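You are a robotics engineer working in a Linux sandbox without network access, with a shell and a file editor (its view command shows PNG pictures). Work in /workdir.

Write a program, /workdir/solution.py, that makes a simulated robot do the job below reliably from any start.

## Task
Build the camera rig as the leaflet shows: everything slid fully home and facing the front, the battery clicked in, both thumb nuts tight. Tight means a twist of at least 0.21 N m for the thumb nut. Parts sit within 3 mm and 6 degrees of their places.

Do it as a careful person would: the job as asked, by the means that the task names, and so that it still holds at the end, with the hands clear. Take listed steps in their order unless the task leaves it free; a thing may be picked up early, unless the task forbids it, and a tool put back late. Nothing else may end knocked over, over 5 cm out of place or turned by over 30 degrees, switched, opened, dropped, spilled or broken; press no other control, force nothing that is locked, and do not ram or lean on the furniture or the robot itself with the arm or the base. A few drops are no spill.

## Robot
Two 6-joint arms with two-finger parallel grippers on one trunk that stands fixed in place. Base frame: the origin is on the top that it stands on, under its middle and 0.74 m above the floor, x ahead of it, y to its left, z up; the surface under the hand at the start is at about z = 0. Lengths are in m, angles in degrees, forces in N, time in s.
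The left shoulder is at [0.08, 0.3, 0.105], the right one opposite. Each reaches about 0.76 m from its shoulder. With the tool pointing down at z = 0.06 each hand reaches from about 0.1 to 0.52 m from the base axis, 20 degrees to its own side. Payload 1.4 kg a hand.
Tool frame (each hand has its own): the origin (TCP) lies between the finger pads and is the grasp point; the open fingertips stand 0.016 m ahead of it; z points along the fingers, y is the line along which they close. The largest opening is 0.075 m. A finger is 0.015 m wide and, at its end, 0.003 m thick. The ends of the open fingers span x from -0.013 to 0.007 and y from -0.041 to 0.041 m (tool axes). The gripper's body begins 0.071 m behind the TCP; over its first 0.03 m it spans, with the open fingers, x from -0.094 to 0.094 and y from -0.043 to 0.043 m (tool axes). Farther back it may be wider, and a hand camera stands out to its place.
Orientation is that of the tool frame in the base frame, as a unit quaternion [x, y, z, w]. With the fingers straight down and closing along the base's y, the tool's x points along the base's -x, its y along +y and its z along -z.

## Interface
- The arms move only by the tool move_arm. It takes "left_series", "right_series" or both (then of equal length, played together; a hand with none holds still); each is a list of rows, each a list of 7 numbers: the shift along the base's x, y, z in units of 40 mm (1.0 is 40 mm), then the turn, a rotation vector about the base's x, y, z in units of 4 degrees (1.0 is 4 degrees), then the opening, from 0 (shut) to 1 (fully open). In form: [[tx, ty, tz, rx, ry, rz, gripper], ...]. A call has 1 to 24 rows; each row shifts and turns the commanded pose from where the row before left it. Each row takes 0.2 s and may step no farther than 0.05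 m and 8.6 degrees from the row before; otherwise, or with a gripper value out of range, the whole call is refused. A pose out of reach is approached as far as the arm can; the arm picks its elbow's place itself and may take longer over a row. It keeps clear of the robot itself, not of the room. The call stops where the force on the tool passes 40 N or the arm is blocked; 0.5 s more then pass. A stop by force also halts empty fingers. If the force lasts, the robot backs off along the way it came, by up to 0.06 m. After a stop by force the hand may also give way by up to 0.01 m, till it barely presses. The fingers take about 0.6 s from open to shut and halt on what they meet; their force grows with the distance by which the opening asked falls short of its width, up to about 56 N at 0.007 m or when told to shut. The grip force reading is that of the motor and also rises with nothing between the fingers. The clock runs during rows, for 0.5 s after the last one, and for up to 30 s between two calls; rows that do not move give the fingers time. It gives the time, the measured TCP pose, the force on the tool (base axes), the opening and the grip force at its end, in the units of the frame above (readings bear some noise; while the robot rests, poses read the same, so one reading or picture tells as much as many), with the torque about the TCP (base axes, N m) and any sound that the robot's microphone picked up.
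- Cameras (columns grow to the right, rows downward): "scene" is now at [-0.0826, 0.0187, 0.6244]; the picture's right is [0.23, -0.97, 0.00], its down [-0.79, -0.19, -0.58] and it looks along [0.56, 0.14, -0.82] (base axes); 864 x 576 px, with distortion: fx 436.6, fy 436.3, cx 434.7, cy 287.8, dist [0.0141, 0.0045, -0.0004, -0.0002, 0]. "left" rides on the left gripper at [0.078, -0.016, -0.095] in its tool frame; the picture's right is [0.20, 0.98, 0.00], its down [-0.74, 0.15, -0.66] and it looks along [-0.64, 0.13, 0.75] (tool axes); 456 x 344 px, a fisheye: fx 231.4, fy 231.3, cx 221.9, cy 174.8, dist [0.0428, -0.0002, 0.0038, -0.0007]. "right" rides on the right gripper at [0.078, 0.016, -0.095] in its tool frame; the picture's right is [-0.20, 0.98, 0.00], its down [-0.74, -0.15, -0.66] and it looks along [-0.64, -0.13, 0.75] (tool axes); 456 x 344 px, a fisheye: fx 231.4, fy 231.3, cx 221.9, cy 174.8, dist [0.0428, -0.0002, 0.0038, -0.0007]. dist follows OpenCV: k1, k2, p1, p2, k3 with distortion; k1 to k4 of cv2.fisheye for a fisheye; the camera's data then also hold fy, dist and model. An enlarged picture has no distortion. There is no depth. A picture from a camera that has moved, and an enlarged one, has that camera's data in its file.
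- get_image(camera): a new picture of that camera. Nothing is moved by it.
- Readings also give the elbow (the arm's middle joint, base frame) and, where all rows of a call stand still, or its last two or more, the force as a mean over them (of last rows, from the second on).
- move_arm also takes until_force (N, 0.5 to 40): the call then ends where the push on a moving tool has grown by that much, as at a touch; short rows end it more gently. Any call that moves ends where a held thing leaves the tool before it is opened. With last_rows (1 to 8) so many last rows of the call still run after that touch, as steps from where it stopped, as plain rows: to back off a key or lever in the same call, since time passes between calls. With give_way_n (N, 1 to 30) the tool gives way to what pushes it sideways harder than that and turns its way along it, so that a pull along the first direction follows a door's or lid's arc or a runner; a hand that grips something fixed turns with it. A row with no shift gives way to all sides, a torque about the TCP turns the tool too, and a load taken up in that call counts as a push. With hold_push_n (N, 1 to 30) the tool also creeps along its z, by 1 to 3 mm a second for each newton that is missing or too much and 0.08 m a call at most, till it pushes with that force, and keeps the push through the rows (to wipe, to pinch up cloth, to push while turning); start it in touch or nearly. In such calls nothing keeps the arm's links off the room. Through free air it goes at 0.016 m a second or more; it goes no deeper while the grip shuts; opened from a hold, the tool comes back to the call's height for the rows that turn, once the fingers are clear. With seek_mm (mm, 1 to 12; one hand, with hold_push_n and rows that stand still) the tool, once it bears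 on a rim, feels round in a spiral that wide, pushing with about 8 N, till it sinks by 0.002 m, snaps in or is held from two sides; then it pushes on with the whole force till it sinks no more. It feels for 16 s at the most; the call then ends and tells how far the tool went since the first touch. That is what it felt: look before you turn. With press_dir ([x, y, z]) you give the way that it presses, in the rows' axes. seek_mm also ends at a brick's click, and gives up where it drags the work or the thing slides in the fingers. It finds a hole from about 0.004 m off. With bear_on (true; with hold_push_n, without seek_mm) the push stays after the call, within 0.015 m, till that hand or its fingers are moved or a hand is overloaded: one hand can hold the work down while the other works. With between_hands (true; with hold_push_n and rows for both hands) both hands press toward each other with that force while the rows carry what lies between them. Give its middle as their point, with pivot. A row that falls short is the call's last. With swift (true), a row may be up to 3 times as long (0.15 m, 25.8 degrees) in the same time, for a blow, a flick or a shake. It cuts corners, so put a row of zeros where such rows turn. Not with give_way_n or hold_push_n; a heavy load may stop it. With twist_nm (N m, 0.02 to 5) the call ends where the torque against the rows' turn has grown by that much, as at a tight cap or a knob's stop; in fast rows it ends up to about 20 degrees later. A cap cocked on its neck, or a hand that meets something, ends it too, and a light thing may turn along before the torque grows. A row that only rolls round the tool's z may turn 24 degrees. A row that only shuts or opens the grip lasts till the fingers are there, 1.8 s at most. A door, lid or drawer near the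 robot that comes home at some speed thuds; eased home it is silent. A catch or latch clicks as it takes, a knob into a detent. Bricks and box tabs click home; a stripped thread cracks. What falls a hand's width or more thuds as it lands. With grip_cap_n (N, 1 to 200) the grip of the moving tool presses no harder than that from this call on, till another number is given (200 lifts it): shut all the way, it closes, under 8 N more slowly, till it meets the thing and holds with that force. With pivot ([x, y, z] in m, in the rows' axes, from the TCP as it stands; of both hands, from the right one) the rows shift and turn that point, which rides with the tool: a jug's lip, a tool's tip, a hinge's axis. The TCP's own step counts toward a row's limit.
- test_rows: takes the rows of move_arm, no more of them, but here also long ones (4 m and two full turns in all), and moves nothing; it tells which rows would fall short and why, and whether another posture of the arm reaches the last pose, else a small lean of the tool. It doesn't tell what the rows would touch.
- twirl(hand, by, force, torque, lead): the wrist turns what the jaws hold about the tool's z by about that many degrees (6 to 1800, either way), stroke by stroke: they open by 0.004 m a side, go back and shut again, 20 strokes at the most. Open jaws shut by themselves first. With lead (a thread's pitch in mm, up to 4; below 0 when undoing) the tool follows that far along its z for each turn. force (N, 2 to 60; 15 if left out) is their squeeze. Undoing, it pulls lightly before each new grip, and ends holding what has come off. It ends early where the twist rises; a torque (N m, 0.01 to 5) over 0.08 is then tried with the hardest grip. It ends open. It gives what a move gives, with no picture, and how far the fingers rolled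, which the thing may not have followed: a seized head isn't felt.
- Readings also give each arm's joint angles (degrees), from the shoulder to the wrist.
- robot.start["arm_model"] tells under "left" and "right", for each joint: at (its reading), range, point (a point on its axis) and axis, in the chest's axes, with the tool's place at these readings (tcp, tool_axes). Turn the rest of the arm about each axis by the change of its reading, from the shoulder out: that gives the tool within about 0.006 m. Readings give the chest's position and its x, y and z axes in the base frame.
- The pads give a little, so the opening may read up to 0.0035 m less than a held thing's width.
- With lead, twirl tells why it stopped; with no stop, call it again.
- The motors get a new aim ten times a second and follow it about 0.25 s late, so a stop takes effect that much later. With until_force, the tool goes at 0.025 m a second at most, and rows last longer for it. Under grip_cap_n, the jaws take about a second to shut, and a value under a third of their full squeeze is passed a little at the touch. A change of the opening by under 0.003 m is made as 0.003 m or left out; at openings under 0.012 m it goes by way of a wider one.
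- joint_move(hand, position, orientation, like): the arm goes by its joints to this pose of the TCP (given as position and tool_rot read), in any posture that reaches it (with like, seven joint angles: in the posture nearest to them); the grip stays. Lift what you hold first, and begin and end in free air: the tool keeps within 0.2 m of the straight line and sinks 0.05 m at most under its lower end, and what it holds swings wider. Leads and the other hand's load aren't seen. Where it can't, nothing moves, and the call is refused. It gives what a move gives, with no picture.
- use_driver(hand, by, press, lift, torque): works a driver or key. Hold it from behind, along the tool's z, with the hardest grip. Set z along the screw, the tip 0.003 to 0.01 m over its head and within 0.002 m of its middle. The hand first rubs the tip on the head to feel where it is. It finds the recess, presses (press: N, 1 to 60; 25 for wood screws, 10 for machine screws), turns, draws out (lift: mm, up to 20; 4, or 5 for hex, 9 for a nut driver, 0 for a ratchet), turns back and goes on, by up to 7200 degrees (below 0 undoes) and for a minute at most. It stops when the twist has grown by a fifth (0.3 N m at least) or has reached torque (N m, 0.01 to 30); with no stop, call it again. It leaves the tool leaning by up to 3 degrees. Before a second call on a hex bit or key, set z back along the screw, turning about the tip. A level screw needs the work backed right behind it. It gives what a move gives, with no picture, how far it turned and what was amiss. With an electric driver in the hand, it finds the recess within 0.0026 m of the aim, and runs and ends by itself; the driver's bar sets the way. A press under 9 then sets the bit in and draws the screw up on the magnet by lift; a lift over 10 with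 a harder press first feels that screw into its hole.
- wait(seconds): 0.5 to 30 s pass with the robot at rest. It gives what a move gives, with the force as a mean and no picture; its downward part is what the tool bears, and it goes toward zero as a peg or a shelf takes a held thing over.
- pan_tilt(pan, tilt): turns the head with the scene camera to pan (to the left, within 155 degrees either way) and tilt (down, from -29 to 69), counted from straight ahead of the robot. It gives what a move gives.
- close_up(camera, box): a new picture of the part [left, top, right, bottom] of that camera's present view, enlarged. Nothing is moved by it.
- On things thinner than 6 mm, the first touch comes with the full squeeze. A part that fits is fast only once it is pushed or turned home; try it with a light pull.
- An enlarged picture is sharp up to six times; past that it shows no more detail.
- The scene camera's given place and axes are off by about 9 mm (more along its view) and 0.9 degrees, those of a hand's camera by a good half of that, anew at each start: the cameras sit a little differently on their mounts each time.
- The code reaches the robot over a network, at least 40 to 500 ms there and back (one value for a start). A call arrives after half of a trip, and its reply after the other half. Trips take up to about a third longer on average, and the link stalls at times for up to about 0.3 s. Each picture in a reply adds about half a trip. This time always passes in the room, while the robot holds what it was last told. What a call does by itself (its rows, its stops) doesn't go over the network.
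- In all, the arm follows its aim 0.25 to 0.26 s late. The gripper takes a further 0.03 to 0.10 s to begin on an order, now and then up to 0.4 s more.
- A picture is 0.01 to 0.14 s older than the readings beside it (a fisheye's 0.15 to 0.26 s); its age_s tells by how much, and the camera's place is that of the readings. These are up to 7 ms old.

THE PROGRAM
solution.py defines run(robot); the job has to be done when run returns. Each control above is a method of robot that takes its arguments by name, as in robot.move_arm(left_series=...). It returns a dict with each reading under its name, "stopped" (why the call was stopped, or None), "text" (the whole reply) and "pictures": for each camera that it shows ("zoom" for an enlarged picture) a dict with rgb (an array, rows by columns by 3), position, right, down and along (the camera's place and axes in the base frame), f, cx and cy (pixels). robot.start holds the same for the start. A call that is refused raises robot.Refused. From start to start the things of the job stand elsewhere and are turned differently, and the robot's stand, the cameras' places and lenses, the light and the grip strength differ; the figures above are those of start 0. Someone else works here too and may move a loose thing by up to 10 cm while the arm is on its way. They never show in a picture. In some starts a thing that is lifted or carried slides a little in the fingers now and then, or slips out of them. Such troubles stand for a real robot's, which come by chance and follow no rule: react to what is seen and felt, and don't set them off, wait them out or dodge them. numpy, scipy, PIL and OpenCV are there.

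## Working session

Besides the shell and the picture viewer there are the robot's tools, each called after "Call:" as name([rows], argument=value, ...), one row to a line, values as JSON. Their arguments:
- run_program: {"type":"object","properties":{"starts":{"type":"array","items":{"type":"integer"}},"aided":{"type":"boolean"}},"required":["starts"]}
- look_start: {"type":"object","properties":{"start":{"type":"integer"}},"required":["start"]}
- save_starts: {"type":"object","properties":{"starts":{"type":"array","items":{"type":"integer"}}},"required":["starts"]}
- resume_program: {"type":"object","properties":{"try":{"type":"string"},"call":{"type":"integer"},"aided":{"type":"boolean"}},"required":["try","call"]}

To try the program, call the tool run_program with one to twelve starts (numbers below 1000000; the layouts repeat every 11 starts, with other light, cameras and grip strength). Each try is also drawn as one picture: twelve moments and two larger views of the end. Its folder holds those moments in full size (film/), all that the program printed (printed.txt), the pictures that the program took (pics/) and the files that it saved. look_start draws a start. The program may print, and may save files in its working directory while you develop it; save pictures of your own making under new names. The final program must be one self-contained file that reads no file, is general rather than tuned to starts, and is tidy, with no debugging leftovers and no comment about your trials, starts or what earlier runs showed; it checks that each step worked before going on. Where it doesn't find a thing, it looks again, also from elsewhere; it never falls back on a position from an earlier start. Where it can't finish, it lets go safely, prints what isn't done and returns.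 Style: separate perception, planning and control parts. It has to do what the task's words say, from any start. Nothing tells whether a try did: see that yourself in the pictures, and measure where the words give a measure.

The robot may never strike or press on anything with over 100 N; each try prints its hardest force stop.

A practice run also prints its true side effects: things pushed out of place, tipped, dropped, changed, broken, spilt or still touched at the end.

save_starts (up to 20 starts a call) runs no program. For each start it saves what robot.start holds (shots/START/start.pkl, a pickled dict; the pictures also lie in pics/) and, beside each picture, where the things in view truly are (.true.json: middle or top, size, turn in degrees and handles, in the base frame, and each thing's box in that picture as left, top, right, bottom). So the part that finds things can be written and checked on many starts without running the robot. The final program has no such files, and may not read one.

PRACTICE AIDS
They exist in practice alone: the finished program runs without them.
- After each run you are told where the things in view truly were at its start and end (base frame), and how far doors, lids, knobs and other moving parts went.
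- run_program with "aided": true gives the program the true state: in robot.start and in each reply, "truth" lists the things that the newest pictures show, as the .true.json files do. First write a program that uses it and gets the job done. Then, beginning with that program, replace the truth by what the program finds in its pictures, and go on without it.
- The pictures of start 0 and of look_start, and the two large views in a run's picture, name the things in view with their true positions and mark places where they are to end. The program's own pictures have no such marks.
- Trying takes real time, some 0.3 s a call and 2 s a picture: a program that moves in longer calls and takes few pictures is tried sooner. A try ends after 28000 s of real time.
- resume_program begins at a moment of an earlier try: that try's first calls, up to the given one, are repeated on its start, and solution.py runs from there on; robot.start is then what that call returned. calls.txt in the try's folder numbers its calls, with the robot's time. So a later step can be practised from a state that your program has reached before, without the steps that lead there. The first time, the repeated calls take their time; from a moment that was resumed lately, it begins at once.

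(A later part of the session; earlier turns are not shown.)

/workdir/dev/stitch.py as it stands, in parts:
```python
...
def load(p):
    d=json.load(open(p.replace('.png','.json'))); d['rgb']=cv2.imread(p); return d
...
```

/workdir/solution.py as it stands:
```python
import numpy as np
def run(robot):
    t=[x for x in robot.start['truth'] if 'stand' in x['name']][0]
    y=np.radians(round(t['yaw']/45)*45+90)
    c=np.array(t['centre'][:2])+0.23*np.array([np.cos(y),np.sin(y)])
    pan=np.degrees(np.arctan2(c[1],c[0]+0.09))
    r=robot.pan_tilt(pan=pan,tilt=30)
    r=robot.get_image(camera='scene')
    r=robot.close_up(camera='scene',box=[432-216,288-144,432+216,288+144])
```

```bash
cd /workdir; mkdir -p src; cat > src/a_geometry.py <<'E'
"""Builds the camera rig of the leaflet with a two-armed robot."""
import itertools
import math

import cv2
import numpy as np
from scipy import ndimage
from scipy.spatial.transform import Rotation

# =====================================================================================
# Geometry and kinematics
# =====================================================================================

MM = 1e-3
DEG = math.pi / 180
X, Y, Z = np.eye(3)
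HANDS = ("left", "right")


def unit(v):
    v = np.asarray(v, float)
    return v / (np.linalg.norm(v, axis=-1, keepdims=True) + 1e-12)


def rot(vector):
    """Rotation matrix of a rotation vector."""
    return cv2.Rodrigues(np.asarray(vector, float).reshape(3, 1))[0]


def rotvec(matrix):
    return Rotation.from_matrix(matrix).as_rotvec()


def pose(position=(0, 0, 0), rotation=None):
    T = np.eye(4)
    T[:3, 3] = position
    if rotation is not None:
        T[:3, :3] = rotation
    return T


def shift(x=0.0, y=0.0, z=0.0):
    return pose((x, y, z))


def turn(axis, angle):
    return pose(rotation=rot(np.asarray(axis, float) * angle))


def flat_pose(x, y, yaw, z=0.0):
    return pose((x, y, z), rot(Z * yaw))


def yaw_of(T):
    return math.atan2(T[1, 0], T[0, 0])


def inv(T):
    return pose(-T[:3, :3].T @ T[:3, 3], T[:3, :3].T)


def apply(T, points):
    return np.asarray(points, float) @ T[:3, :3].T + T[:3, 3]


def twist_pose(twist):
    """Pose of a small motion given as shift and rotation vector."""
    return pose(twist[:3], rot(twist[3:]))


def pose_twist(T):
    return np.concatenate([T[:3, 3], rotvec(T[:3, :3])])


def pose_gap(A, B):
    """Distance and angle between two poses."""
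    return np.linalg.norm(A[:3, 3] - B[:3, 3]), np.linalg.norm(rotvec(A[:3, :3].T @ B[:3, :3]))


def blend(A, B, share):
    return pose(A[:3, 3] + share * (B[:3, 3] - A[:3, 3]),
                rot(share * rotvec(B[:3, :3] @ A[:3, :3].T)) @ A[:3, :3])


def wrap(angle):
    return (angle + math.pi) % (2 * math.pi) - math.pi


class Kinematics:
    """One arm. Its joints: swing, shoulder, elbow, wrist pitch, wrist yaw, roll (radians)."""

    UPPER = 0.264
    FORE = (0.245, 0.060)
    WRIST = 0.074
    TOOL = np.array([0.044, 0.0, 0.1663])
    SHOULDER_OUT = 0.02
    SHOULDER_HEIGHT = 0.105

    def __init__(self, hand, model):
        self.sign = -1.0 if hand == "left" else 1.0
        self.base = np.array([model["point"][0][0], model["point"][0][1], 0.0])
        ends = [self.from_reading(end) for end in np.array(model["range"], float).T]
        self.low, self.high = np.minimum(*ends), np.maximum(*ends)

    def from_reading(self, angles):
        a = np.asarray(angles, float)
        return DEG * np.array([self.sign * a[0], a[1], a[3], a[4], self.sign * (90 - a[5]), self.sign * a[6]])

    def to_reading(self, q):
        a = np.asarray(q) / DEG
        return [self.sign * a[0], a[1], 0.0, a[2], a[3], 90 - self.sign * a[4], self.sign * a[5]]

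    def chain(self, q):
        """Joint points (..., 6, 3), joint axes (..., 6, 3) and tool pose (..., 4, 4)."""
        q = np.asarray(q, float)
        c, s = np.cos(q[..., 0]), np.sin(q[..., 0])
        out = np.stack([c, s, 0 * c], -1)
        side = np.stack([-s, c, 0 * c], -1)
        up = np.zeros_like(out) + Z

        def pitched(angle):
            return np.sin(angle)[..., None] * out + np.cos(angle)[..., None] * up

        def mix(angle, a, b):
            return np.cos(angle)[..., None] * a + np.sin(angle)[..., None] * b

        fore = q[..., 1] + q[..., 2]
        hand = fore + q[..., 3]
        base = np.zeros_like(out) + self.base
        shoulder = base + self.SHOULDER_OUT * out + self.SHOULDER_HEIGHT * up
        elbow = shoulder + self.UPPER * pitched(q[..., 1])
        wrist = elbow + self.FORE[0] * pitched(fore) + self.FORE[1] * pitched(fore - math.pi / 2)
        ahead, over = pitched(hand), pitched(hand - math.pi / 2)
        centre = wrist + self.WRIST * ahead
        z = mix(q[..., 4], ahead, side)
        across = mix(q[..., 4], side, -ahead)
        x, y = mix(q[..., 5], -over, across), mix(q[..., 5], across, over)
        T = np.zeros(q.shape[:-1] + (4, 4))
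        T[..., :3, 0], T[..., :3, 1], T[..., :3, 2] = x, y, z
        T[..., :3, 3] = centre + self.TOOL[0] * x + self.TOOL[2] * z
        T[..., 3, 3] = 1
        return (np.stack([base, shoulder, elbow, wrist, centre, centre], -2),
                np.stack([up, side, side, side, over, z], -2), T)

    def tool(self, q):
        return self.chain(q)[2]

    def jacobian(self, q):
        """Shift of the TCP and turn of the tool, in base axes, per radian of each joint."""
        points, axes, T = self.chain(q)
        return np.vstack([np.cross(axes, T[:3, 3] - points).T, axes.T])

    def solve(self, T):
        """Joint angles for tool poses (..., 4, 4), and how far (radians) they stay inside their ranges."""
        x, z = T[..., :3, 0], T[..., :3, 2]
        centre = T[..., :3, 3] - self.TOOL[0] * x - self.TOOL[2] * z - self.base
        swing = np.arctan2(centre[..., 1], centre[..., 0])
        out = np.stack([np.cos(swing), np.sin(swing), 0 * swing], -1)
        side = np.stack([-np.sin(swing), np.cos(swing), 0 * swing], -1)
        yaw = np.arcsin(np.clip((z * side).sum(-1), -1, 1))
        hand = (np.arctan2((z * out).sum(-1), z[..., 2]) + math.pi / 4) % (2 * math.pi) - math.pi / 4
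        ahead = np.sin(hand)[..., None] * out + np.cos(hand)[..., None] * Z
        over = np.cross(ahead, side)
        roll = np.arctan2((x * np.cross(over, z)).sum(-1), -(x * over).sum(-1))
        wrist = centre - self.WRIST * ahead
        r, h = (wrist * out).sum(-1) - self.SHOULDER_OUT, wrist[..., 2] - self.SHOULDER_HEIGHT
        fore, crank = math.hypot(*self.FORE), math.atan2(self.FORE[1], self.FORE[0])
        cosine = (r * r + h * h - self.UPPER ** 2 - fore ** 2) / (2 * self.UPPER * fore)
        bend = np.arccos(np.clip(cosine, -1, 1))
        shoulder = np.arctan2(r, h) - np.arctan2(fore * np.sin(bend), self.UPPER + fore * np.cos(bend))
        elbow = bend + crank
        q = np.stack([swing, shoulder, elbow, wrap(hand - shoulder - elbow), yaw, roll], -1)
        room = np.minimum(q - self.low, self.high - q).min(-1)
        return q, np.minimum(room, np.where(cosine < 1, bend / 2.5, 1 - cosine))
E
cat > dev/k1.py <<'E'
import pickle,sys
exec(open('src/a_geometry.py').read())
np.set_printoptions(precision=4,suppress=True,linewidth=150)
d=pickle.load(open(f'shots/4/start.pkl','rb'))
for h in HANDS:
    m=d['arm_model'][h]; K=Kinematics(h,m); print(K.low/DEG,K.high/DEG)
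    for k in range(3):
        q=np.random.uniform(K.low,K.high)*.6+[0,0.3,.6,0,0,0]; a=np.array(K.to_reading(q))
        P=np.array(m['point']); A=np.array(m['axis']); T=pose(m['tcp'],np.array(m['tool_axes']).T)
        M=np.eye(4)
        for i in range(7):
            if i!=2: M=M@pose(P[i])@turn(unit(A[i]),(a[i]-m['at'][i])*DEG)@pose(-P[i])
        T=shift(z=.105)@M@T
        print(pose_gap(T,K.tool(q)),K.solve(K.tool(q))[0]-q)
E
python3 dev/k1.py
cat > dev/exp1.py <<'E'
import pickle,time
np.set_printoptions(precision=2,suppress=True,linewidth=170)
def rd(r,h): return pose(r[h+'_position'],Rotation.from_quat(r[h+'_tool_rot']).as_matrix())
def run(robot):
    s=robot.start; K={h:Kinematics(h,s['arm_model'][h]) for h in HANDS}
    h='left'; T0=rd(s,h)
    def mv(rows,**k):
        t=time.time(); r=robot.move_arm(left_series=rows,**k); T=rd(r,h)
        print(np.sum(rows,0)[:6]*[40,40,40,4,4,4],'->',(T[:3,3]-T0[:3,3])*1000,rotvec(T[:3,:3]@T0[:3,:3].T)/DEG,np.array(r['left_joint angles']),r['left_contact_force'],r['stopped'],list(r.get('pictures',{})),r['clock'],round(time.time()-t,2)); return r
    r=mv([[0,0,0,0,0,0,1]]); print(r['text'][-300:]); print(r['left_position'],r['left_tool_rot'],r['left_joint angles'])
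    mv([[0,0,.5,0,0,0,1]]*2)
    mv([[0,0,0,0,0,0,1]]*3)
    for i in range(5): mv([[0,.025,0,0,0,0,1]])
    for i in range(8): mv([[0,-.025,0,0,0,0,1]])
    for i in range(6): mv([[0,0,-.025,0,0,0,1]])
    for i in range(6): mv([[0,0,0,0,0,.25,1]])
    print(robot.test_rows(left_series=[[0,0,3,0,0,0,1]]))
    r=robot.pan_tilt(pan=15,tilt=40)
    for q in ([-40,-10,90,10,0,0],[-40,-10,90,10,0,90],[-30,-10,90,10,-70,0],[-30,-10,90,10,-70,90]):
        q=np.array(q)*DEG; T=K[h].tool(q); t=time.time()
        r=robot.joint_move(hand=h,position=T[:3,3].tolist(),orientation=Rotation.from_matrix(T[:3,:3]).as_quat().tolist(),like=K[h].to_reading(q))
        print(r['clock'],r['stopped'],K[h].from_reading(r['left_joint angles'])/DEG,time.time()-t); t=time.time()
        r=robot.get_image(camera='scene'); c=r['pictures']['scene']; p=apply(T,[0,0,-.09])-c['position']; z=p@c['along']; u=p@c['right']/z*c['f']+c['cx']; v=p@c['down']/z*c['f']+c['cy']
        print(time.time()-t); t=time.time()
        robot.close_up(camera='scene',box=[u-180,v-120,u+180,v+120]);print(time.time()-t)
    robot.close_up(camera='left',box=[0,0,456,344])
E
cat src/a_geometry.py dev/exp1.py > solution.py
```

```text
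[-173.  -88.    2.  -88.  -88. -118.] [148. 118. 175.  88.  88. 118.]
(np.float64(6.0541123920678564e-05), np.float64(8.502393908797869e-05)) [ 0.  0.  0. -0. -0.  0.]
(np.float64(0.00011090296127606382), np.float64(0.00012246394195901972)) [ 0. -0.  0.  0. -0. -0.]
(np.float64(0.00011884718433603078), np.float64(9.658599131570896e-05)) [ 0. -0.  0. -0.  0.  0.]
[-148.  -88.    2.  -88.  -88. -118.] [173. 118. 175.  88.  88. 118.]
(np.float64(0.00011895762053964412), np.float64(0.00016480959911658645)) [-0. -0.  0. -0.  0. -0.]
(np.float64(0.00010121047900464003), np.float64(0.00016724610017884178)) [ 0.  0.  0. -0.  0.  0.]
(np.float64(0.00014850776796036897), np.float64(0.0001904237458187521)) [-0.  0.  0. -0.  0. -0.]
```

Call:
run_program(starts=[1])

```text
start 1: the program ran to its end; ended at 40 s after 43 calls; force stops 0; side effects: none; picture: runs/005_start1/film.png
truly, at the start (base frame, m): rig stand middle [0.434, 0.107, 0.082], turned -89.0 degrees; compact camera middle [0.443, 0.304, 0.035], turned -90.0 degrees; lens hood middle [0.281, 0.376, 0.025], turned -179.0 degrees; wooden grip middle [0.364, 0.281, 0.048], turned 25.0 degrees; wooden grip middle [0.341, -0.148, 0.048], turned 138.0 degrees; top bar middle [0.178, 0.175, 0.009], turned 81.0 degrees; camera light middle [0.272, 0.057, 0.03], turned 13.0 degrees; colour filter middle [0.482, -0.116, 0.034], turned -58.0 degrees; shotgun microphone middle [0.647, -0.177, 0.024], turned 125.0 degrees; foam windshield middle [0.257, -0.21, 0.015], turned -166.0 degrees; camera battery middle [0.283, 0.26, 0.008], turned -106.0 degrees; thumb nut middle [0.309, 0.121, 0.008], turned 74.0 degrees; thumb nut middle [0.281, -0.037, 0.008], turned -3.0 degrees; filter holder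 middle [0.482, -0.116, 0.011], turned -58.0 degrees; rig leaflet middle [0.664, 0.1, 0.273], turned -90.0 degrees
truly, at the end (base frame, m): rig stand middle [0.459, 0.076, 0.082], turned -109.0 degrees; compact camera middle [0.443, 0.304, 0.035], turned -90.0 degrees; lens hood middle [0.281, 0.376, 0.025], turned -179.0 degrees; wooden grip middle [0.364, 0.281, 0.048], turned 25.0 degrees; wooden grip middle [0.341, -0.148, 0.048], turned 138.0 degrees; top bar middle [0.178, 0.175, 0.009], turned 81.0 degrees; camera light middle [0.272, 0.057, 0.03], turned 13.0 degrees; colour filter middle [0.482, -0.116, 0.034], turned -58.0 degrees; shotgun microphone middle [0.647, -0.177, 0.024], turned 125.0 degrees; foam windshield middle [0.257, -0.21, 0.015], turned -166.0 degrees; camera battery middle [0.283, 0.26, 0.008], turned -106.0 degrees; thumb nut middle [0.309, 0.121, 0.008], turned 74.0 degrees; thumb nut middle [0.281, -0.037, 0.008], turned -3.0 degrees; filter holder middle [0.482, -0.116, 0.011], turned -58.0 degrees; rig leaflet middle [0.664, 0.1, 0.273], turned -90.0 degrees
 0.8 25.1  0.  67.3 87.6 89.6  0.7] [-0.9, 0.2, 0.6] None [] 17.4 0.43
[ 0.  0. -1.  0.  0.  0.] -> [-1.2 -1.5 31.9] [-0.   -0.34 -0.11] [ 0.8 25.1  0.  67.3 87.6 89.6  0.7] [-1.8, 0.9, 0.1] None [] 18.4 0.47
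[ 0.  0. -1.  0.  0.  0.] -> [-0.7 -1.7 31.3] [-0.   -0.46 -0.11] [ 0.8 25.1  0.  67.5 87.4 89.6  0.7] [0.5, 0.7, 1.5] None [] 19.4 0.42
[ 0.  0. -1.  0.  0.  0.] -> [-0.8 -1.6 30.3] [-0.   -0.34 -0.11] [ 0.8 25.1  0.  67.7 87.3 89.6  0.7] [0.4, 0.1, 1.6] None [] 20.4 0.45
[ 0.  0. -1.  0.  0.  0.] -> [-0.9 -1.9 29.7] [-0.   -0.34 -0.11] [ 0.8 25.1  0.  67.9 87.1 89.6  0.7] [0.2, 0.7, 1.3] None [] 21.4 0.51
[ 0.  0. -1.  0.  0.  0.] -> [-0.6 -1.9 28.6] [-0.   -0.23 -0.11] [ 0.8 25.1  0.  68.1 87.  89.6  0.7] [0.1, 1.3, 1.2] None [] 22.4 0.87
[0. 0. 0. 0. 0. 1.] -> [-0.9 -2.2 26.1] [-0.11 -0.11  0.69] [ 0.7 25.1  0.  68.8 86.4 89.5  1.5] [0.9, 1.0, 1.1] None [] 23.4 0.5
[0. 0. 0. 0. 0. 1.] -> [-0.9 -2.5 26. ] [-0.11 -0.11  1.72] [ 0.7 25.1  0.  68.8 86.4 89.6  2.4] [3.4, 0.1, 2.6] None [] 24.4 0.43
[0. 0. 0. 0. 0. 1.] -> [-1.  -3.  25.9] [-0.1  -0.11  2.75] [ 0.6 25.1  0.  68.8 86.4 89.5  3.5] [0.8, 1.0, 0.8] None [] 25.4 0.4
[0. 0. 0. 0. 0. 1.] -> [-1.  -3.4 25.8] [ 0.01 -0.1   3.44] [ 0.6 25.1  0.  68.8 86.4 89.6  4.1] [0.5, 0.6, 0.1] None [] 26.5 0.39
[0. 0. 0. 0. 0. 1.] -> [-0.9 -3.8 25.7] [-0.1 -0.1  4.7] [ 0.6 25.1  0.  68.8 86.4 89.6  5.3] [0.8, 1.1, 1.0] None [] 27.5 0.8
[0. 0. 0. 0. 0. 1.] -> [-0.9 -4.  25.8] [-0.09 -0.1   5.62] [ 0.5 25.1  0.  68.9 86.4 89.6  6.1] [1.5, 0.0, 1.2] None [] 28.4 0.38
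{'stopped': None, 'text': 'left hand would fall short: row 1 (row 1: joint 4 at its end (1 is at the shoulder); short by 0.112 m and 0.0 degrees; no clear posture reaches the last pose from here; it does with the tool turned by [3.0, -30.0, 0.0] degrees about the base axes)', 'left hand would fall short': 'row 1 (row 1: joint 4 at its end (1 is at the shoulder); short by 0.112 m and 0.0 degrees; no clear posture reaches the last pose from here; it does with the tool turned by [3.0, -30.0, 0.0] degrees about the base axes)', 'pictures': {}}
31.7 None [-39.3 -10.2  88.9  10.    0.1  -0.6] 0.6659038066864014
1.2242529392242432
1.074143886566162
34.0 None [-39.8 -10.2  89.6  10.1   0.1  89.5] 0.7140316963195801
0.8731722831726074
0.8498330116271973
36.5 None [-30.4 -10.1  90.4   9.  -69.5  -0. ] 0.6491243839263916
0.8905596733093262
0.69734787940979
38.8 None [-30.3 -10.1  90.3  10.  -69.5  89.9] 0.6388504505157471
0.7839443683624268
0.7235095500946045
```

```bash
cd /workdir; head -30 runs/005_start1/printed.txt | cut -c1-170 | tail -n +9; ls runs/005_start1/pics | grep zoom.png; python3 - <<'E'
import cv2,glob,numpy as np
fs=sorted(glob.glob('runs/005_start1/pics/*zoom.png')); ims=[cv2.imread(f) for f in fs]; print([i.shape for i in ims])
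g=lambda im:(255*(im/255.)**.6).astype('u1')
cv2.imwrite('out/a.png',g(np.vstack([np.hstack(ims[:2]),np.hstack(ims[2:4])])))
E
```

```text
[0.396, 0.295, 0.1215] [0.001, 1.0, -0.003, -0.004] [0.6, 24.7, 0.0, 75.3, 80.5, 89.6, 0.5]
[ 0.  0. 40.  0.  0.  0.] -> [-1.9 -0.2 31.9] [-0.   -0.34 -0.11] [ 0.6 24.9  0.  67.6 87.5 89.6  0.5] [-5.5, 0.6, -3.1] None [] 2.1 0.48
[0 0 0 0 0 0] -> [-1.8 -0.3 32. ] [-0.   -0.46 -0.11] [ 0.6 24.9  0.  67.6 87.5 89.6  0.5] [-3.5, 0.1, -3.0] None [] 3.4 0.52
[0. 1. 0. 0. 0. 0.] -> [-1.6  0.2 32. ] [-0.   -0.46  0.  ] [ 0.5 24.9  0.  67.6 87.5 89.6  0.5] [-3.5, -0.6, -1.6] None [] 4.4 0.38
[0. 1. 0. 0. 0. 0.] -> [-1.5  0.6 31.9] [-0.   -0.46  0.  ] [ 0.4 24.9  0.  67.6 87.5 89.6  0.5] [-3.7, 0.3, -1.3] None [] 5.4 0.36
[0. 1. 0. 0. 0. 0.] -> [-1.5  0.8 32. ] [-0.   -0.46 -0.11] [ 0.4 24.9  0.  67.6 87.5 89.6  0.4] [-2.2, -0.6, -1.5] None [] 6.4 0.83
[0. 1. 0. 0. 0. 0.] -> [-1.1  2.1 32. ] [-0.   -0.34 -0.11] [ 0.2 25.1  0.  67.3 87.7 89.6  0.2] [-4.7, -0.5, -2.3] None [] 7.5 0.4
[0. 1. 0. 0. 0. 0.] -> [-1.   2.2 32. ] [ 0.   -0.34  0.  ] [ 0.2 25.1  0.  67.3 87.7 89.6  0.2] [-3.4, 0.0, -1.3] None [] 8.4 0.38
[ 0. -1.  0.  0.  0.  0.] -> [-1.   2.2 32. ] [ 0.   -0.34  0.  ] [ 0.2 25.1  0.  67.3 87.7 89.6  0.2] [-3.6, -0.4, -1.6] None [] 9.4 0.39
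[ 0. -1.  0.  0.  0.  0.] -> [-1.  2. 32.] [-0.   -0.34 -0.11] [ 0.2 25.1  0.  67.3 87.7 89.6  0.2] [-1.0, 0.1, -1.6] None [] 10.4 0.4
[ 0. -1.  0.  0.  0.  0.] -> [-0.9  1.7 31.9] [-0.   -0.34 -0.11] [ 0.3 25.1  0.  67.3 87.6 89.6  0.2] [-1.6, -1.1, 0.2] None [] 11.4 0.96
[ 0. -1.  0.  0.  0.  0.] -> [-0.7  0.8 31.9] [-0.   -0.34 -0.23] [ 0.4 25.1  0.  67.3 87.6 89.6  0.2] [-0.6, 0.5, 1.3] None [] 12.4 0.47
[ 0. -1.  0.  0.  0.  0.] -> [-0.7  0.5 31.9] [-0.   -0.34 -0.23] [ 0.5 25.1  0.  67.3 87.7 89.6  0.2] [-2.3, -0.3, -0.1] None [] 13.4 0.38
[ 0. -1.  0.  0.  0.  0.] -> [-0.9  0.3 32. ] [-0.   -0.34 -0.23] [ 0.5 25.1  0.  67.3 87.6 89.6  0.3] [-1.2, 0.5, 0.6] None [] 14.4 0.38
[ 0. -1.  0.  0.  0.  0.] -> [-0.9  0.  32. ] [-0.   -0.34 -0.11] [ 0.5 25.1  0.  67.3 87.6 89.6  0.5] [-0.4, 0.3, 0.1] None [] 15.4 0.4
[ 0. -1.  0.  0.  0.  0.] -> [-1.2 -1.4 32. ] [-0.   -0.34 -0.11] [ 0.7 25.1  0.  67.3 87.6 89.6  0.7] [-1.4, -0.8, 0.0] None [] 16.4 0.68
[ 0.  0. -1.  0.  0.  0.] -> [-1.1 -1.4 31.8] [-0.   -0.34 -0.11] [ 0.8 25.1  0.  67.3 87.6 89.6  0.7] [-0.9, 0.2, 0.6] None [] 17.4 0.43
[ 0.  0. -1.  0.  0.  0.] -> [-1.2 -1.5 31.9] [-0.   -0.34 -0.11] [ 0.8 25.1  0.  67.3 87.6 89.6  0.7] [-1.8, 0.9, 0.1] None [] 18.4 0.47
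[ 0.  0. -1.  0.  0.  0.] -> [-0.7 -1.7 31.3] [-0.   -0.46 -0.11] [ 0.8 25.1  0.  67.5 87.4 89.6  0.7] [0.5, 0.7, 1.5] None [] 19.4 0.42
[ 0.  0. -1.  0.  0.  0.] -> [-0.8 -1.6 30.3] [-0.   -0.34 -0.11] [ 0.8 25.1  0.  67.7 87.3 89.6  0.7] [0.4, 0.1, 1.6] None [] 20.4 0.45
[ 0.  0. -1.  0.  0.  0.] -> [-0.9 -1.9 29.7] [-0.   -0.34 -0.11] [ 0.8 25.1  0.  67.9 87.1 89.6  0.7] [0.2, 0.7, 1.3] None [] 21.4 0.51
[ 0.  0. -1.  0.  0.  0.] -> [-0.6 -1.9 28.6] [-0.   -0.23 -0.11] [ 0.8 25.1  0.  68.1 87.  89.6  0.7] [0.1, 1.3, 1.2] None [] 22.4 0.87
039_zoom.png
042_zoom.png
045_zoom.png
048_zoom.png
049_zoom.png
[(576, 864, 3), (576, 864, 3), (576, 864, 3), (576, 864, 3), (456, 456, 3)]
```

View /workdir/out/a.png

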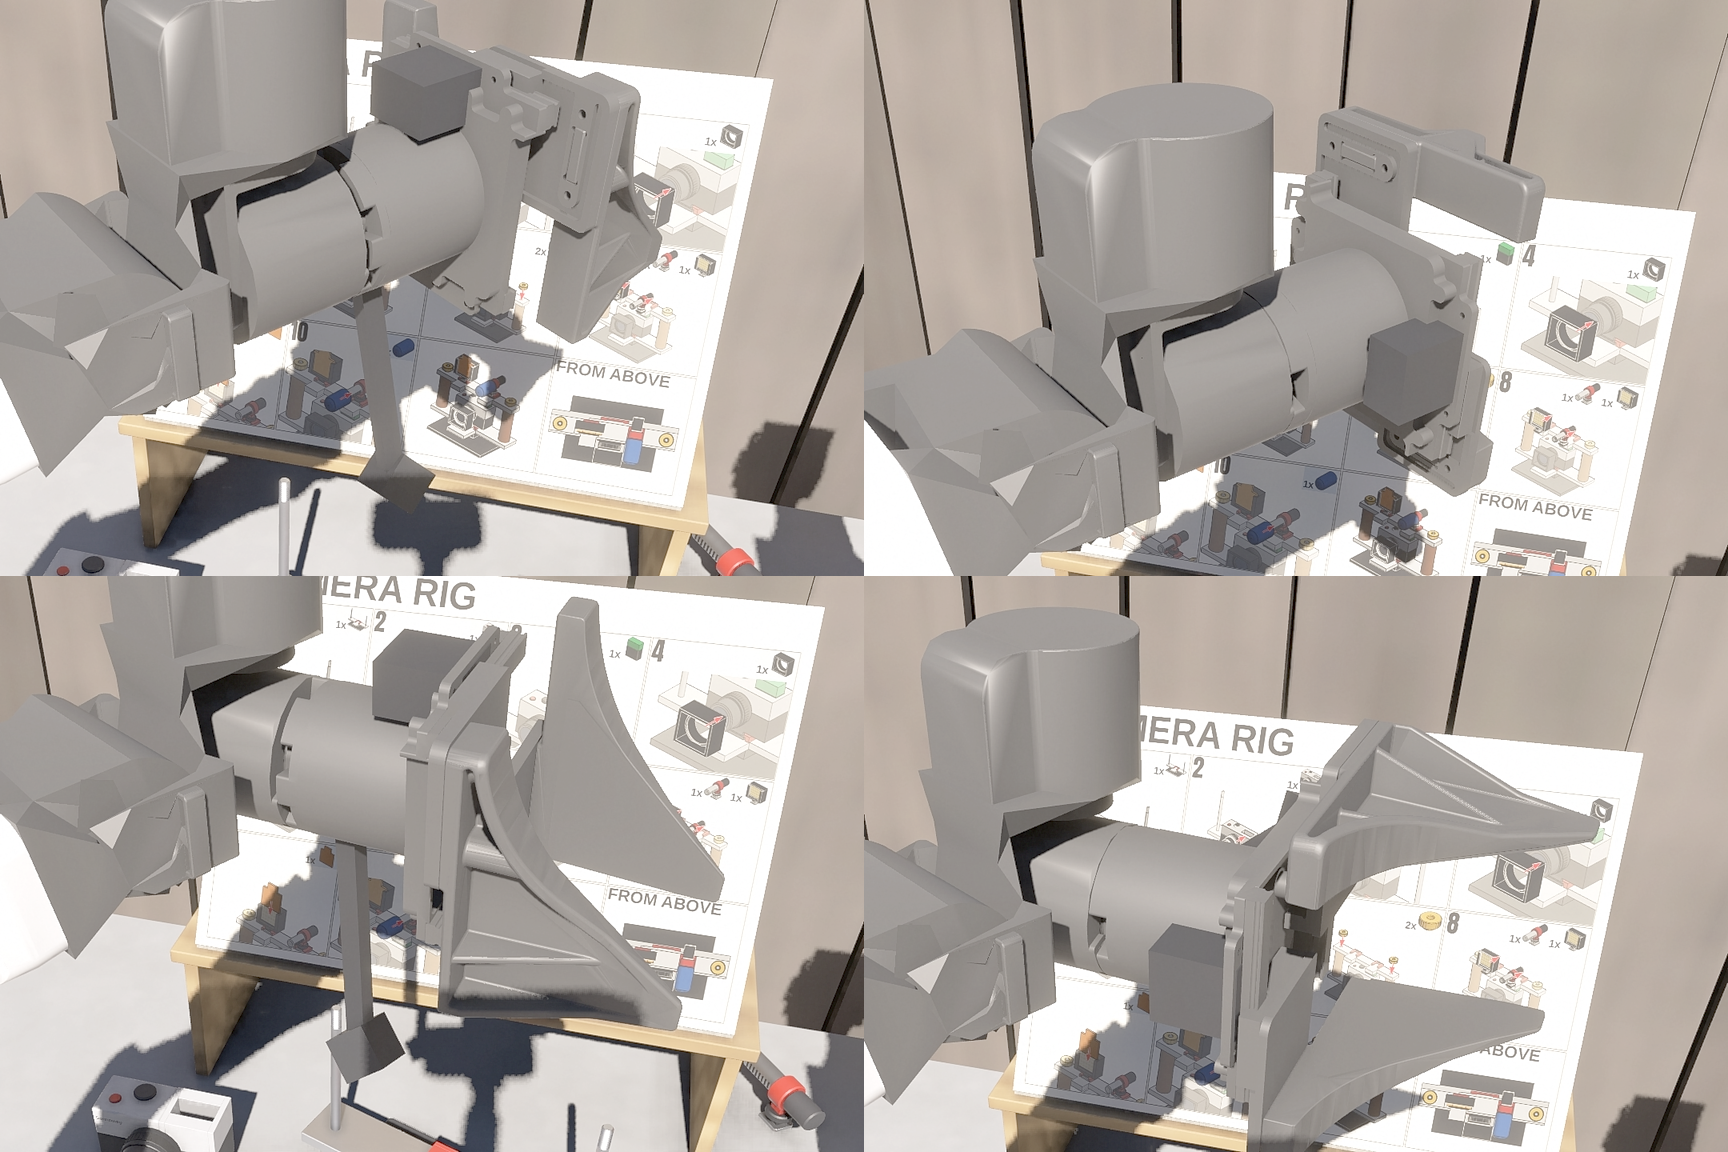

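```bash
cd /workdir; cat > dev/mini.py <<'E'
import pickle,time,json
np.set_printoptions(precision=2,suppress=True,linewidth=170)
class Mini:
    def __init__(s,robot):
        s.robot=robot; s.r=robot.start; s.K={h:Kinematics(h,s.r['arm_model'][h]) for h in HANDS}
        s.cmd={h:s.tool(h) for h in HANDS}; s.grip={h:1.0 for h in HANDS}; s.log=[]
    def tool(s,h): return pose(s.r[h+'_position'],Rotation.from_quat(s.r[h+'_tool_rot']).as_matrix())
    def q(s,h): return s.K[h].from_reading(s.r[h+'_joint angles'])
    def go(s,h,q1):
        K=s.K[h]; q0=K.solve(s.cmd[h])[0]; n=1
        while True:
            Ts=K.tool(q0+np.linspace(0,1,n+1)[:,None]*(q1-q0))
            rows=[np.r_[(b[:3,3]-a[:3,3])/.04,rotvec(b[:3,:3]@a[:3,:3].T)/DEG/4,s.grip[h]] for a,b in zip(Ts,Ts[1:])]
            if max(max(np.linalg.norm(r[:3])/1.0,np.linalg.norm(r[3:6])/2.0) for r in rows)<1: break
            n+=1
        for i in range(0,n,24):
            s.r=s.robot.move_arm(**{h+'_series':[r.tolist() for r in rows[i:i+24]]})
            if s.r['stopped']: print('STOP',s.r['stopped'])
        s.cmd[h]=Ts[-1]
    def park(s):
        for h in HANDS:
            q=s.q(h); q[1]=-15*DEG; s.go(h,q)
            q=np.array([-s.K[h].sign*125,5,100,75,0,0])*DEG; s.go(h,q)
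    def note(s,r,tag):
        s.log.append(dict(tag=tag,truth=r.get('truth'),read={k:v for k,v in s.r.items() if k not in('pictures','truth','text','arm_model')},pic={k:({a:b for a,b in v.items()}) for k,v in r['pictures'].items()}))
        for v in s.log[-1]['pic'].values(): v['jpg']=cv2.imencode('.png',v.pop('rgb'))[1]
    def save(s): pickle.dump(s.log,open('log.pkl','wb'))
E
cat > dev/exp2.py <<'E'
def run(robot):
    m=Mini(robot); m.park(); seen={}
    for pan,tilt in ((45,60),(0,58),(-45,60)):
        m.r=robot.pan_tilt(pan=pan,tilt=tilt); r=robot.get_image(camera='scene'); m.note(r,'wide'); c=r['pictures']['scene']
        things=[t for t in r['truth'] if 'leaflet' not in t['name'] and 'holder' not in t['name']]+[dict(name='plate',centre=[.06,y,0],size=[.2,.1,0]) for y in(.3,-.3)]
        for t in things:
            p=np.array(t['centre'])-c['position']; z=p@c['along']; u=p@c['right']/z*c['f']+c['cx']; v=p@c['down']/z*c['f']+c['cy']
            key=(t['name'],round(t['centre'][0],2),round(t['centre'][1],2))
            w=max(72,np.linalg.norm(t['size'])*.62/z*c['f']); hh=w*2/3
            if key in seen or u<w+60 or u>864-w-60 or v<hh or v>576-hh: continue
            seen[key]=1
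            m.note(robot.close_up(camera='scene',box=[u-w,v-hh,u+w,v+hh]),t)
    m.save()
E
cat src/a_geometry.py dev/mini.py dev/exp2.py > solution.py
```

```text
(no output)
```

Call:
run_program(starts=[12,13,14,16,19,20,21], aided=true)

```text
start 12: the program ran to its end; ended at 23 s after 25 calls; force stops 0; side effects: none; picture: runs/006_start12/film.png
truly, at the start (base frame, m): rig stand middle [0.434, 0.107, 0.082], turned -89.0 degrees; compact camera middle [0.443, 0.304, 0.035], turned -90.0 degrees; lens hood middle [0.281, 0.376, 0.025], turned -179.0 degrees; wooden grip middle [0.364, 0.281, 0.048], turned 25.0 degrees; wooden grip middle [0.341, -0.148, 0.048], turned 138.0 degrees; top bar middle [0.178, 0.175, 0.009], turned 81.0 degrees; camera light middle [0.272, 0.057, 0.03], turned 13.0 degrees; colour filter middle [0.482, -0.116, 0.034], turned -58.0 degrees; shotgun microphone middle [0.647, -0.177, 0.024], turned 125.0 degrees; foam windshield middle [0.257, -0.21, 0.015], turned -166.0 degrees; camera battery middle [0.283, 0.26, 0.008], turned -106.0 degrees; thumb nut middle [0.309, 0.121, 0.008], turned 74.0 degrees; thumb nut middle [0.281, -0.037, 0.008], turned -3.0 degrees; filter holder middle [0.482, -0.116, 0.011], turned -58.0 degrees; rig leaflet middle [0.664, 0.1, 0.273], turned -90.0 degrees
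truly, at the end (base frame, m): rig stand middle [0.434, 0.107, 0.082], turned -89.0 degrees; compact camera middle [0.443, 0.304, 0.035], turned -90.0 degrees; lens hood middle [0.281, 0.376, 0.025], turned -179.0 degrees; wooden grip middle [0.364, 0.281, 0.048], turned 25.0 degrees; wooden grip middle [0.341, -0.148, 0.048], turned 138.0 degrees; top bar middle [0.178, 0.175, 0.009], turned 81.0 degrees; camera light middle [0.272, 0.057, 0.03], turned 13.0 degrees; colour filter middle [0.482, -0.116, 0.034], turned -58.0 degrees; shotgun microphone middle [0.647, -0.177, 0.024], turned 125.0 degrees; foam windshield middle [0.257, -0.21, 0.015], turned -166.0 degrees; camera battery middle [0.283, 0.26, 0.008], turned -106.0 degrees; thumb nut middle [0.309, 0.121, 0.008], turned 74.0 degrees; thumb nut middle [0.281, -0.037, 0.008], turned -3.0 degrees

start 13: the program ran to its end; ended at 19 s after 25 calls; force stops 0; side effects: none; picture: runs/006_start13/film.png
truly, at the start (base frame, m): rig stand middle [0.484, 0.168, 0.082], turned -136.0 degrees; compact camera middle [0.674, 0.258, 0.035], turned -133.0 degrees; lens hood middle [0.695, 0.393, 0.025], turned -16.0 degrees; wooden grip middle [0.749, 0.328, 0.048], turned 103.0 degrees; wooden grip middle [0.354, -0.066, 0.048], turned 129.0 degrees; top bar middle [0.357, 0.458, 0.009], turned 8.0 degrees; camera light middle [0.322, -0.178, 0.03], turned 55.0 degrees; colour filter middle [0.336, 0.025, 0.034], turned -167.0 degrees; shotgun microphone middle [0.26, 0.101, 0.024], turned 151.0 degrees; foam windshield middle [0.205, -0.097, 0.015], turned -175.0 degrees; camera battery middle [0.581, 0.338, 0.008], turned 73.0 degrees; thumb nut middle [0.465, 0.344, 0.008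], turned -112.0 degrees; thumb nut middle [0.384, 0.261, 0.008], turned -61.0 degrees; filter holder middle [0.336, 0.024, 0.011], turned -167.0 degrees; rig leaflet middle [0.646, -0.01, 0.273], turned -135.0 degrees
truly, at the end (base frame, m): rig stand middle [0.484, 0.168, 0.082], turned -136.0 degrees; compact camera middle [0.674, 0.258, 0.035], turned -133.0 degrees; lens hood middle [0.695, 0.393, 0.025], turned -16.0 degrees; wooden grip middle [0.749, 0.328, 0.048], turned 103.0 degrees; wooden grip middle [0.354, -0.066, 0.048], turned 129.0 degrees; top bar middle [0.357, 0.458, 0.009], turned 8.0 degrees; camera light middle [0.322, -0.178, 0.03], turned 55.0 degrees; colour filter middle [0.336, 0.025, 0.034], turned -167.0 degrees; shotgun microphone middle [0.26, 0.101, 0.024], turned 151.0 degrees; foam windshield middle [0.205, -0.097, 0.015], turned -175.0 degrees; camera battery middle [0.581, 0.338, 0.008], turned 73.0 degrees; thumb nut middle [0.465, 0.344, 0.008], turned -112.0 degrees; thumb nut middle [0.384, 0.261, 0.008], turned -61.0 degrees

start 14: the program ran to its end; ended at 20 s after 25 calls; force stops 0; side effects: none; picture: runs/006_start14/film.png
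truly, at the start (base frame, m): rig stand middle [0.455, 0.049, 0.082], turned -136.0 degrees; compact camera middle [0.61, 0.232, 0.035], turned -101.0 degrees; lens hood middle [0.729, 0.278, 0.025], turned -5.0 degrees; wooden grip middle [0.819, 0.283, 0.048], turned 62.0 degrees; wooden grip middle [0.272, -0.206, 0.048], turned 15.0 degrees; top bar middle [0.356, 0.287, 0.009], turned 74.0 degrees; camera light middle [0.177, -0.149, 0.03], turned 114.0 degrees; colour filter middle [0.231, -0.03, 0.034], turned -109.0 degrees; shotgun microphone middle [0.232, 0.108, 0.024], turned 37.0 degrees; foam windshield middle [0.135, -0.009, 0.015], turned 165.0 degrees; camera battery middle [0.483, 0.233, 0.022], turned -111.0 degrees; thumb nut middle [0.429, 0.18, 0.008], turned -147.0 degrees; thumb nut middle [0.296, 0.044, 0.008], turned 104.0 degrees; filter holder middle [0.231, -0.03, 0.011], turned -109.0 degrees; rig leaflet middle [0.611, -0.116, 0.273], turned -135.0 degrees
truly, at the end (base frame, m): rig stand middle [0.455, 0.049, 0.082], turned -136.0 degrees; compact camera middle [0.61, 0.232, 0.035], turned -101.0 degrees; lens hood middle [0.729, 0.278, 0.025], turned -5.0 degrees; wooden grip middle [0.819, 0.283, 0.048], turned 62.0 degrees; wooden grip middle [0.272, -0.206, 0.048], turned 15.0 degrees; top bar middle [0.356, 0.287, 0.009], turned 74.0 degrees; camera light middle [0.177, -0.149, 0.03], turned 114.0 degrees; colour filter middle [0.231, -0.03, 0.034], turned -109.0 degrees; shotgun microphone middle [0.232, 0.108, 0.024], turned 37.0 degrees; foam windshield middle [0.135, -0.009, 0.015], turned 165.0 degrees; camera battery middle [0.483, 0.233, 0.022], turned -111.0 degrees; thumb nut middle [0.429, 0.18, 0.008], turned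 -147.0 degrees; thumb nut middle [0.296, 0.044, 0.008], turned 104.0 degrees

start 16: the program ran to its end; ended at 26 s after 25 calls; force stops 0; side effects: none; picture: runs/006_start16/film.png
truly, at the start (base frame, m): rig stand middle [0.425, 0.3, 0.082], turned -90.0 degrees; compact camera middle [0.453, 0.545, 0.035], turned -3.0 degrees; lens hood middle [0.278, 0.607, 0.025], turned -20.0 degrees; wooden grip middle [0.416, 0.763, 0.048], turned 52.0 degrees; wooden grip middle [0.181, 0.18, 0.048], turned 27.0 degrees; top bar middle [0.202, 0.373, 0.009], turned -82.0 degrees; camera light middle [0.465, 0.039, 0.03], turned 14.0 degrees; colour filter middle [0.382, 0.075, 0.034], turned -85.0 degrees; shotgun microphone middle [0.317, 0.048, 0.024], turned 13.0 degrees; foam windshield middle [0.483, -0.107, 0.015], turned 158.0 degrees; camera battery middle [0.356, 0.533, 0.008], turned 6.0 degrees; thumb nut middle [0.411, 0.463, 0.008], turned -126.0 degrees; thumb nut middle [0.292, 0.268, 0.008], turned 46.0 degrees; filter holder middle [0.382, 0.075, 0.011], turned -85.0 degrees
truly, at the end (base frame, m): rig stand middle [0.425, 0.3, 0.082], turned -90.0 degrees; compact camera middle [0.453, 0.545, 0.035], turned -3.0 degrees; lens hood middle [0.278, 0.607, 0.025], turned -20.0 degrees; wooden grip middle [0.181, 0.18, 0.048], turned 27.0 degrees; top bar middle [0.202, 0.373, 0.009], turned -82.0 degrees; camera light middle [0.465, 0.039, 0.03], turned 14.0 degrees; colour filter middle [0.382, 0.075, 0.034], turned -85.0 degrees; shotgun microphone middle [0.317, 0.048, 0.024], turned 13.0 degrees; foam windshield middle [0.483, -0.107, 0.015], turned 158.0 degrees; camera battery middle [0.356, 0.533, 0.008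], turned 6.0 degrees; thumb nut middle [0.292, 0.268, 0.008], turned 46.0 degrees

start 19: the program ran to its end; ended at 22 s after 25 calls; force stops 1, the hardest at 40 N; side effects: none; picture: runs/006_start19/film.png
truly, at the start (base frame, m): rig stand middle [0.446, -0.181, 0.082], turned -40.0 degrees; compact camera middle [0.28, -0.008, 0.035], turned -20.0 degrees; lens hood middle [0.126, 0.071, 0.025], turned -43.0 degrees; wooden grip middle [0.107, -0.121, 0.048], turned 58.0 degrees; wooden grip middle [0.609, -0.248, 0.048], turned -140.0 degrees; top bar middle [0.233, -0.294, 0.009], turned -51.0 degrees; camera light middle [0.717, -0.523, 0.03], turned 125.0 degrees; colour filter middle [0.602, -0.354, 0.034], turned -58.0 degrees; shotgun microphone middle [0.642, -0.46, 0.024], turned -108.0 degrees; foam windshield middle [0.359, -0.436, 0.015], turned 124.0 degrees; camera battery middle [0.229, -0.11, 0.008], turned -20.0 degrees; thumb nut middle [0.324, -0.251, 0.008], turned -9.0 degrees; thumb nut middle [0.423, -0.349, 0.008], turned -30.0 degrees; rig leaflet middle [0.611, -0.029, 0.273], turned -45.0 degrees
truly, at the end (base frame, m): rig stand middle [0.446, -0.181, 0.082], turned -40.0 degrees; compact camera middle [0.28, -0.008, 0.035], turned -20.0 degrees; lens hood middle [0.126, 0.071, 0.025], turned -43.0 degrees; wooden grip middle [0.107, -0.121, 0.048], turned 58.0 degrees; wooden grip middle [0.609, -0.248, 0.048], turned -140.0 degrees; top bar middle [0.233, -0.294, 0.009], turned -51.0 degrees; camera light middle [0.717, -0.523, 0.03], turned 125.0 degrees; colour filter middle [0.602, -0.354, 0.034], turned -58.0 degrees; shotgun microphone middle [0.642, -0.46, 0.024], turned -108.0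 degrees; foam windshield middle [0.359, -0.436, 0.015], turned 124.0 degrees; camera battery middle [0.229, -0.11, 0.008], turned -20.0 degrees; thumb nut middle [0.324, -0.251, 0.008], turned -9.0 degrees; thumb nut middle [0.423, -0.349, 0.008], turned -30.0 degrees
STOP stopped in row 12 (left hand): the force on the tool passed its limit at 40 N (the readings are from after the stop); the commanded pose is now the measured one

start 20: the program ran to its end; ended at 18 s after 25 calls; force stops 0; side effects: none; picture: runs/006_start20/film.png
truly, at the start (base frame, m): rig stand middle [0.397, 0.092, 0.082], turned -133.0 degrees; compact camera middle [0.572, 0.258, 0.035], turned -150.0 degrees; lens hood middle [0.717, 0.306, 0.025], turned -55.0 degrees; wooden grip middle [0.711, 0.232, 0.048], turned 6.0 degrees; wooden grip middle [0.217, -0.159, 0.048], turned 76.0 degrees; top bar middle [0.298, 0.388, 0.009], turned -136.0 degrees; camera light middle [0.116, -0.125, 0.03], turned -169.0 degrees; colour filter middle [0.216, -0.034, 0.034], turned -131.0 degrees; shotgun microphone middle [0.021, -0.186, 0.024], turned 134.0 degrees; foam windshield middle [0.208, 0.216, 0.015], turned -60.0 degrees; camera battery middle [0.351, 0.227, 0.022], turned -129.0 degrees; thumb nut middle [0.389, 0.302, 0.008], turned -10.0 degrees; thumb nut middle [0.246, 0.135, 0.008], turned -4.0 degrees; filter holder middle [0.216, -0.034, 0.011], turned -131.0 degrees; rig leaflet middle [0.575, -0.08, 0.273], turned -135.0 degrees
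truly, at the end (base frame, m): rig stand middle [0.397, 0.092, 0.082], turned -133.0 degrees; compact camera middle [0.572, 0.258, 0.035], turned -150.0 degrees; lens hood middle [0.717, 0.306, 0.025], turned -55.0 degrees; wooden grip middle [0.711, 0.232, 0.048], turned 6.0 degrees; wooden grip middle [0.217, -0.159, 0.048], turned 76.0 degrees; top bar middle [0.298, 0.388, 0.009], turned -136.0 degrees; camera light middle [0.116, -0.125, 0.03], turned -169.0 degrees; colour filter middle [0.216, -0.034, 0.034], turned -131.0 degrees; shotgun microphone middle [0.021, -0.186, 0.024], turned 134.0 degrees; foam windshield middle [0.208, 0.216, 0.015], turned -60.0 degrees; camera battery middle [0.351, 0.227, 0.022], turned -129.0 degrees; thumb nut middle [0.389, 0.302, 0.008], turned -10.0 degrees; thumb nut middle [0.246, 0.135, 0.008], turned -4.0 degrees

start 21: the program ran to its end; ended at 25 s after 25 calls; force stops 0; side effects: none; picture: runs/006_start21/film.png
truly, at the start (base frame, m): rig stand middle [0.434, 0.051, 0.082], turned -135.0 degrees; compact camera middle [0.622, 0.208, 0.035], turned 98.0 degrees; lens hood middle [0.594, 0.375, 0.025], turned -90.0 degrees; wooden grip middle [0.669, 0.323, 0.048], turned -17.0 degrees; wooden grip middle [0.13, -0.126, 0.048], turned 172.0 degrees; top bar middle [0.288, 0.246, 0.009], turned -123.0 degrees; camera light middle [0.352, -0.315, 0.03], turned 88.0 degrees; colour filter middle [0.284, -0.068, 0.034], turned -125.0 degrees; shotgun microphone middle [0.29, -0.175, 0.024], turned -71.0 degrees; foam windshield middle [0.151, 0.074, 0.015], turned 152.0 degrees; camera battery middle [0.52, 0.337, 0.008], turned -171.0 degrees; thumb nut middle [0.42, 0.217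, 0.008], turned 100.0 degrees; thumb nut middle [0.275, 0.084, 0.008], turned -160.0 degrees; filter holder middle [0.284, -0.068, 0.011], turned -125.0 degrees; rig leaflet middle [0.611, -0.116, 0.273], turned -135.0 degrees
truly, at the end (base frame, m): rig stand middle [0.434, 0.051, 0.082], turned -135.0 degrees; compact camera middle [0.622, 0.208, 0.035], turned 98.0 degrees; lens hood middle [0.594, 0.375, 0.025], turned -90.0 degrees; wooden grip middle [0.669, 0.323, 0.048], turned -17.0 degrees; wooden grip middle [0.13, -0.126, 0.048], turned 172.0 degrees; top bar middle [0.288, 0.246, 0.009], turned -123.0 degrees; camera light middle [0.352, -0.315, 0.03], turned 88.0 degrees; colour filter middle [0.284, -0.068, 0.034], turned -125.0 degrees; shotgun microphone middle [0.29, -0.175, 0.024], turned -71.0 degrees; foam windshield middle [0.151, 0.074, 0.015], turned 152.0 degrees; camera battery middle [0.52, 0.337, 0.008], turned -171.0 degrees; thumb nut middle [0.42, 0.217, 0.008], turned 100.0 degrees; thumb nut middle [0.275, 0.084, 0.008], turned -160.0 degrees
```

```bash
cd /workdir; ls runs/ runs/*_start12
```

```text
runs/:
002_start0
003_start0
004_start1
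004_start10
004_start11
004_start12
004_start2
004_start3
004_start4
004_start5
004_start6
004_start7
004_start8
004_start9
005_start1
006_start12
006_start13
006_start14
006_start16
006_start19
006_start20
006_start21

runs/004_start12:
calls.txt
film
film.png
pics
printed.txt
solution.py

runs/006_start12:
calls.txt
film
film.png
log.pkl
pics
printed.txt
solution.py
```

```bash
cd /workdir; cat > dev/data.py <<'E'
import pickle,glob,cv2,numpy as np
def logs(pat):
    for f in sorted(glob.glob(f'runs/{pat}/log.pkl')):
        L=pickle.load(open(f,'rb'))
        for e in L:
            e['run']=f.split('/')[1]
            yield e
def img(p): return cv2.imdecode(p['jpg'],1)
def gam(im,g=.6): return (255*(im/255.)**g).astype('u1')
def sheet(ims,n,path):
    ims=list(ims)
    while len(ims)%n: ims.append(ims[0]*0)
    cv2.imwrite(path,np.vstack([np.hstack(ims[i:i+n]) for i in range(0,len(ims),n)]))
E
cat > dev/s1.py <<'E'
from data import *
import sys
ims=[]
for name in sys.argv[1:]:
  k=0
  for e in logs('006*'):
    t=e['tag']
    if t=='wide' or name not in t['name']: continue
    c=e['pic']['zoom']; p=np.array(t['centre'])-c['position']; z=p@c['along']; u=p@c['right']/z*c['f']+c['cx']; v=p@c['down']/z*c['f']+c['cy']
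    w=int(np.linalg.norm(t['size'])*1.05/z*c['f'])
    im=cv2.resize(cv2.getRectSubPix(img(c),(w,w),(u,v)),(280,280),interpolation=cv2.INTER_CUBIC); im=gam(im,.55)
    cv2.putText(im,f"{e['run'][-2:]} {t['yaw']:.0f}",(5,15),0,.5,(0,0,255),1); 
    if k<7: ims.append(im)
    k+=1
  while len(ims)%7: ims.append(ims[0]*0)
sheet(ims,7,'out/a.png')
E
python3 dev/s1.py compact hood light microphone filter
```

```text
(no output)
```

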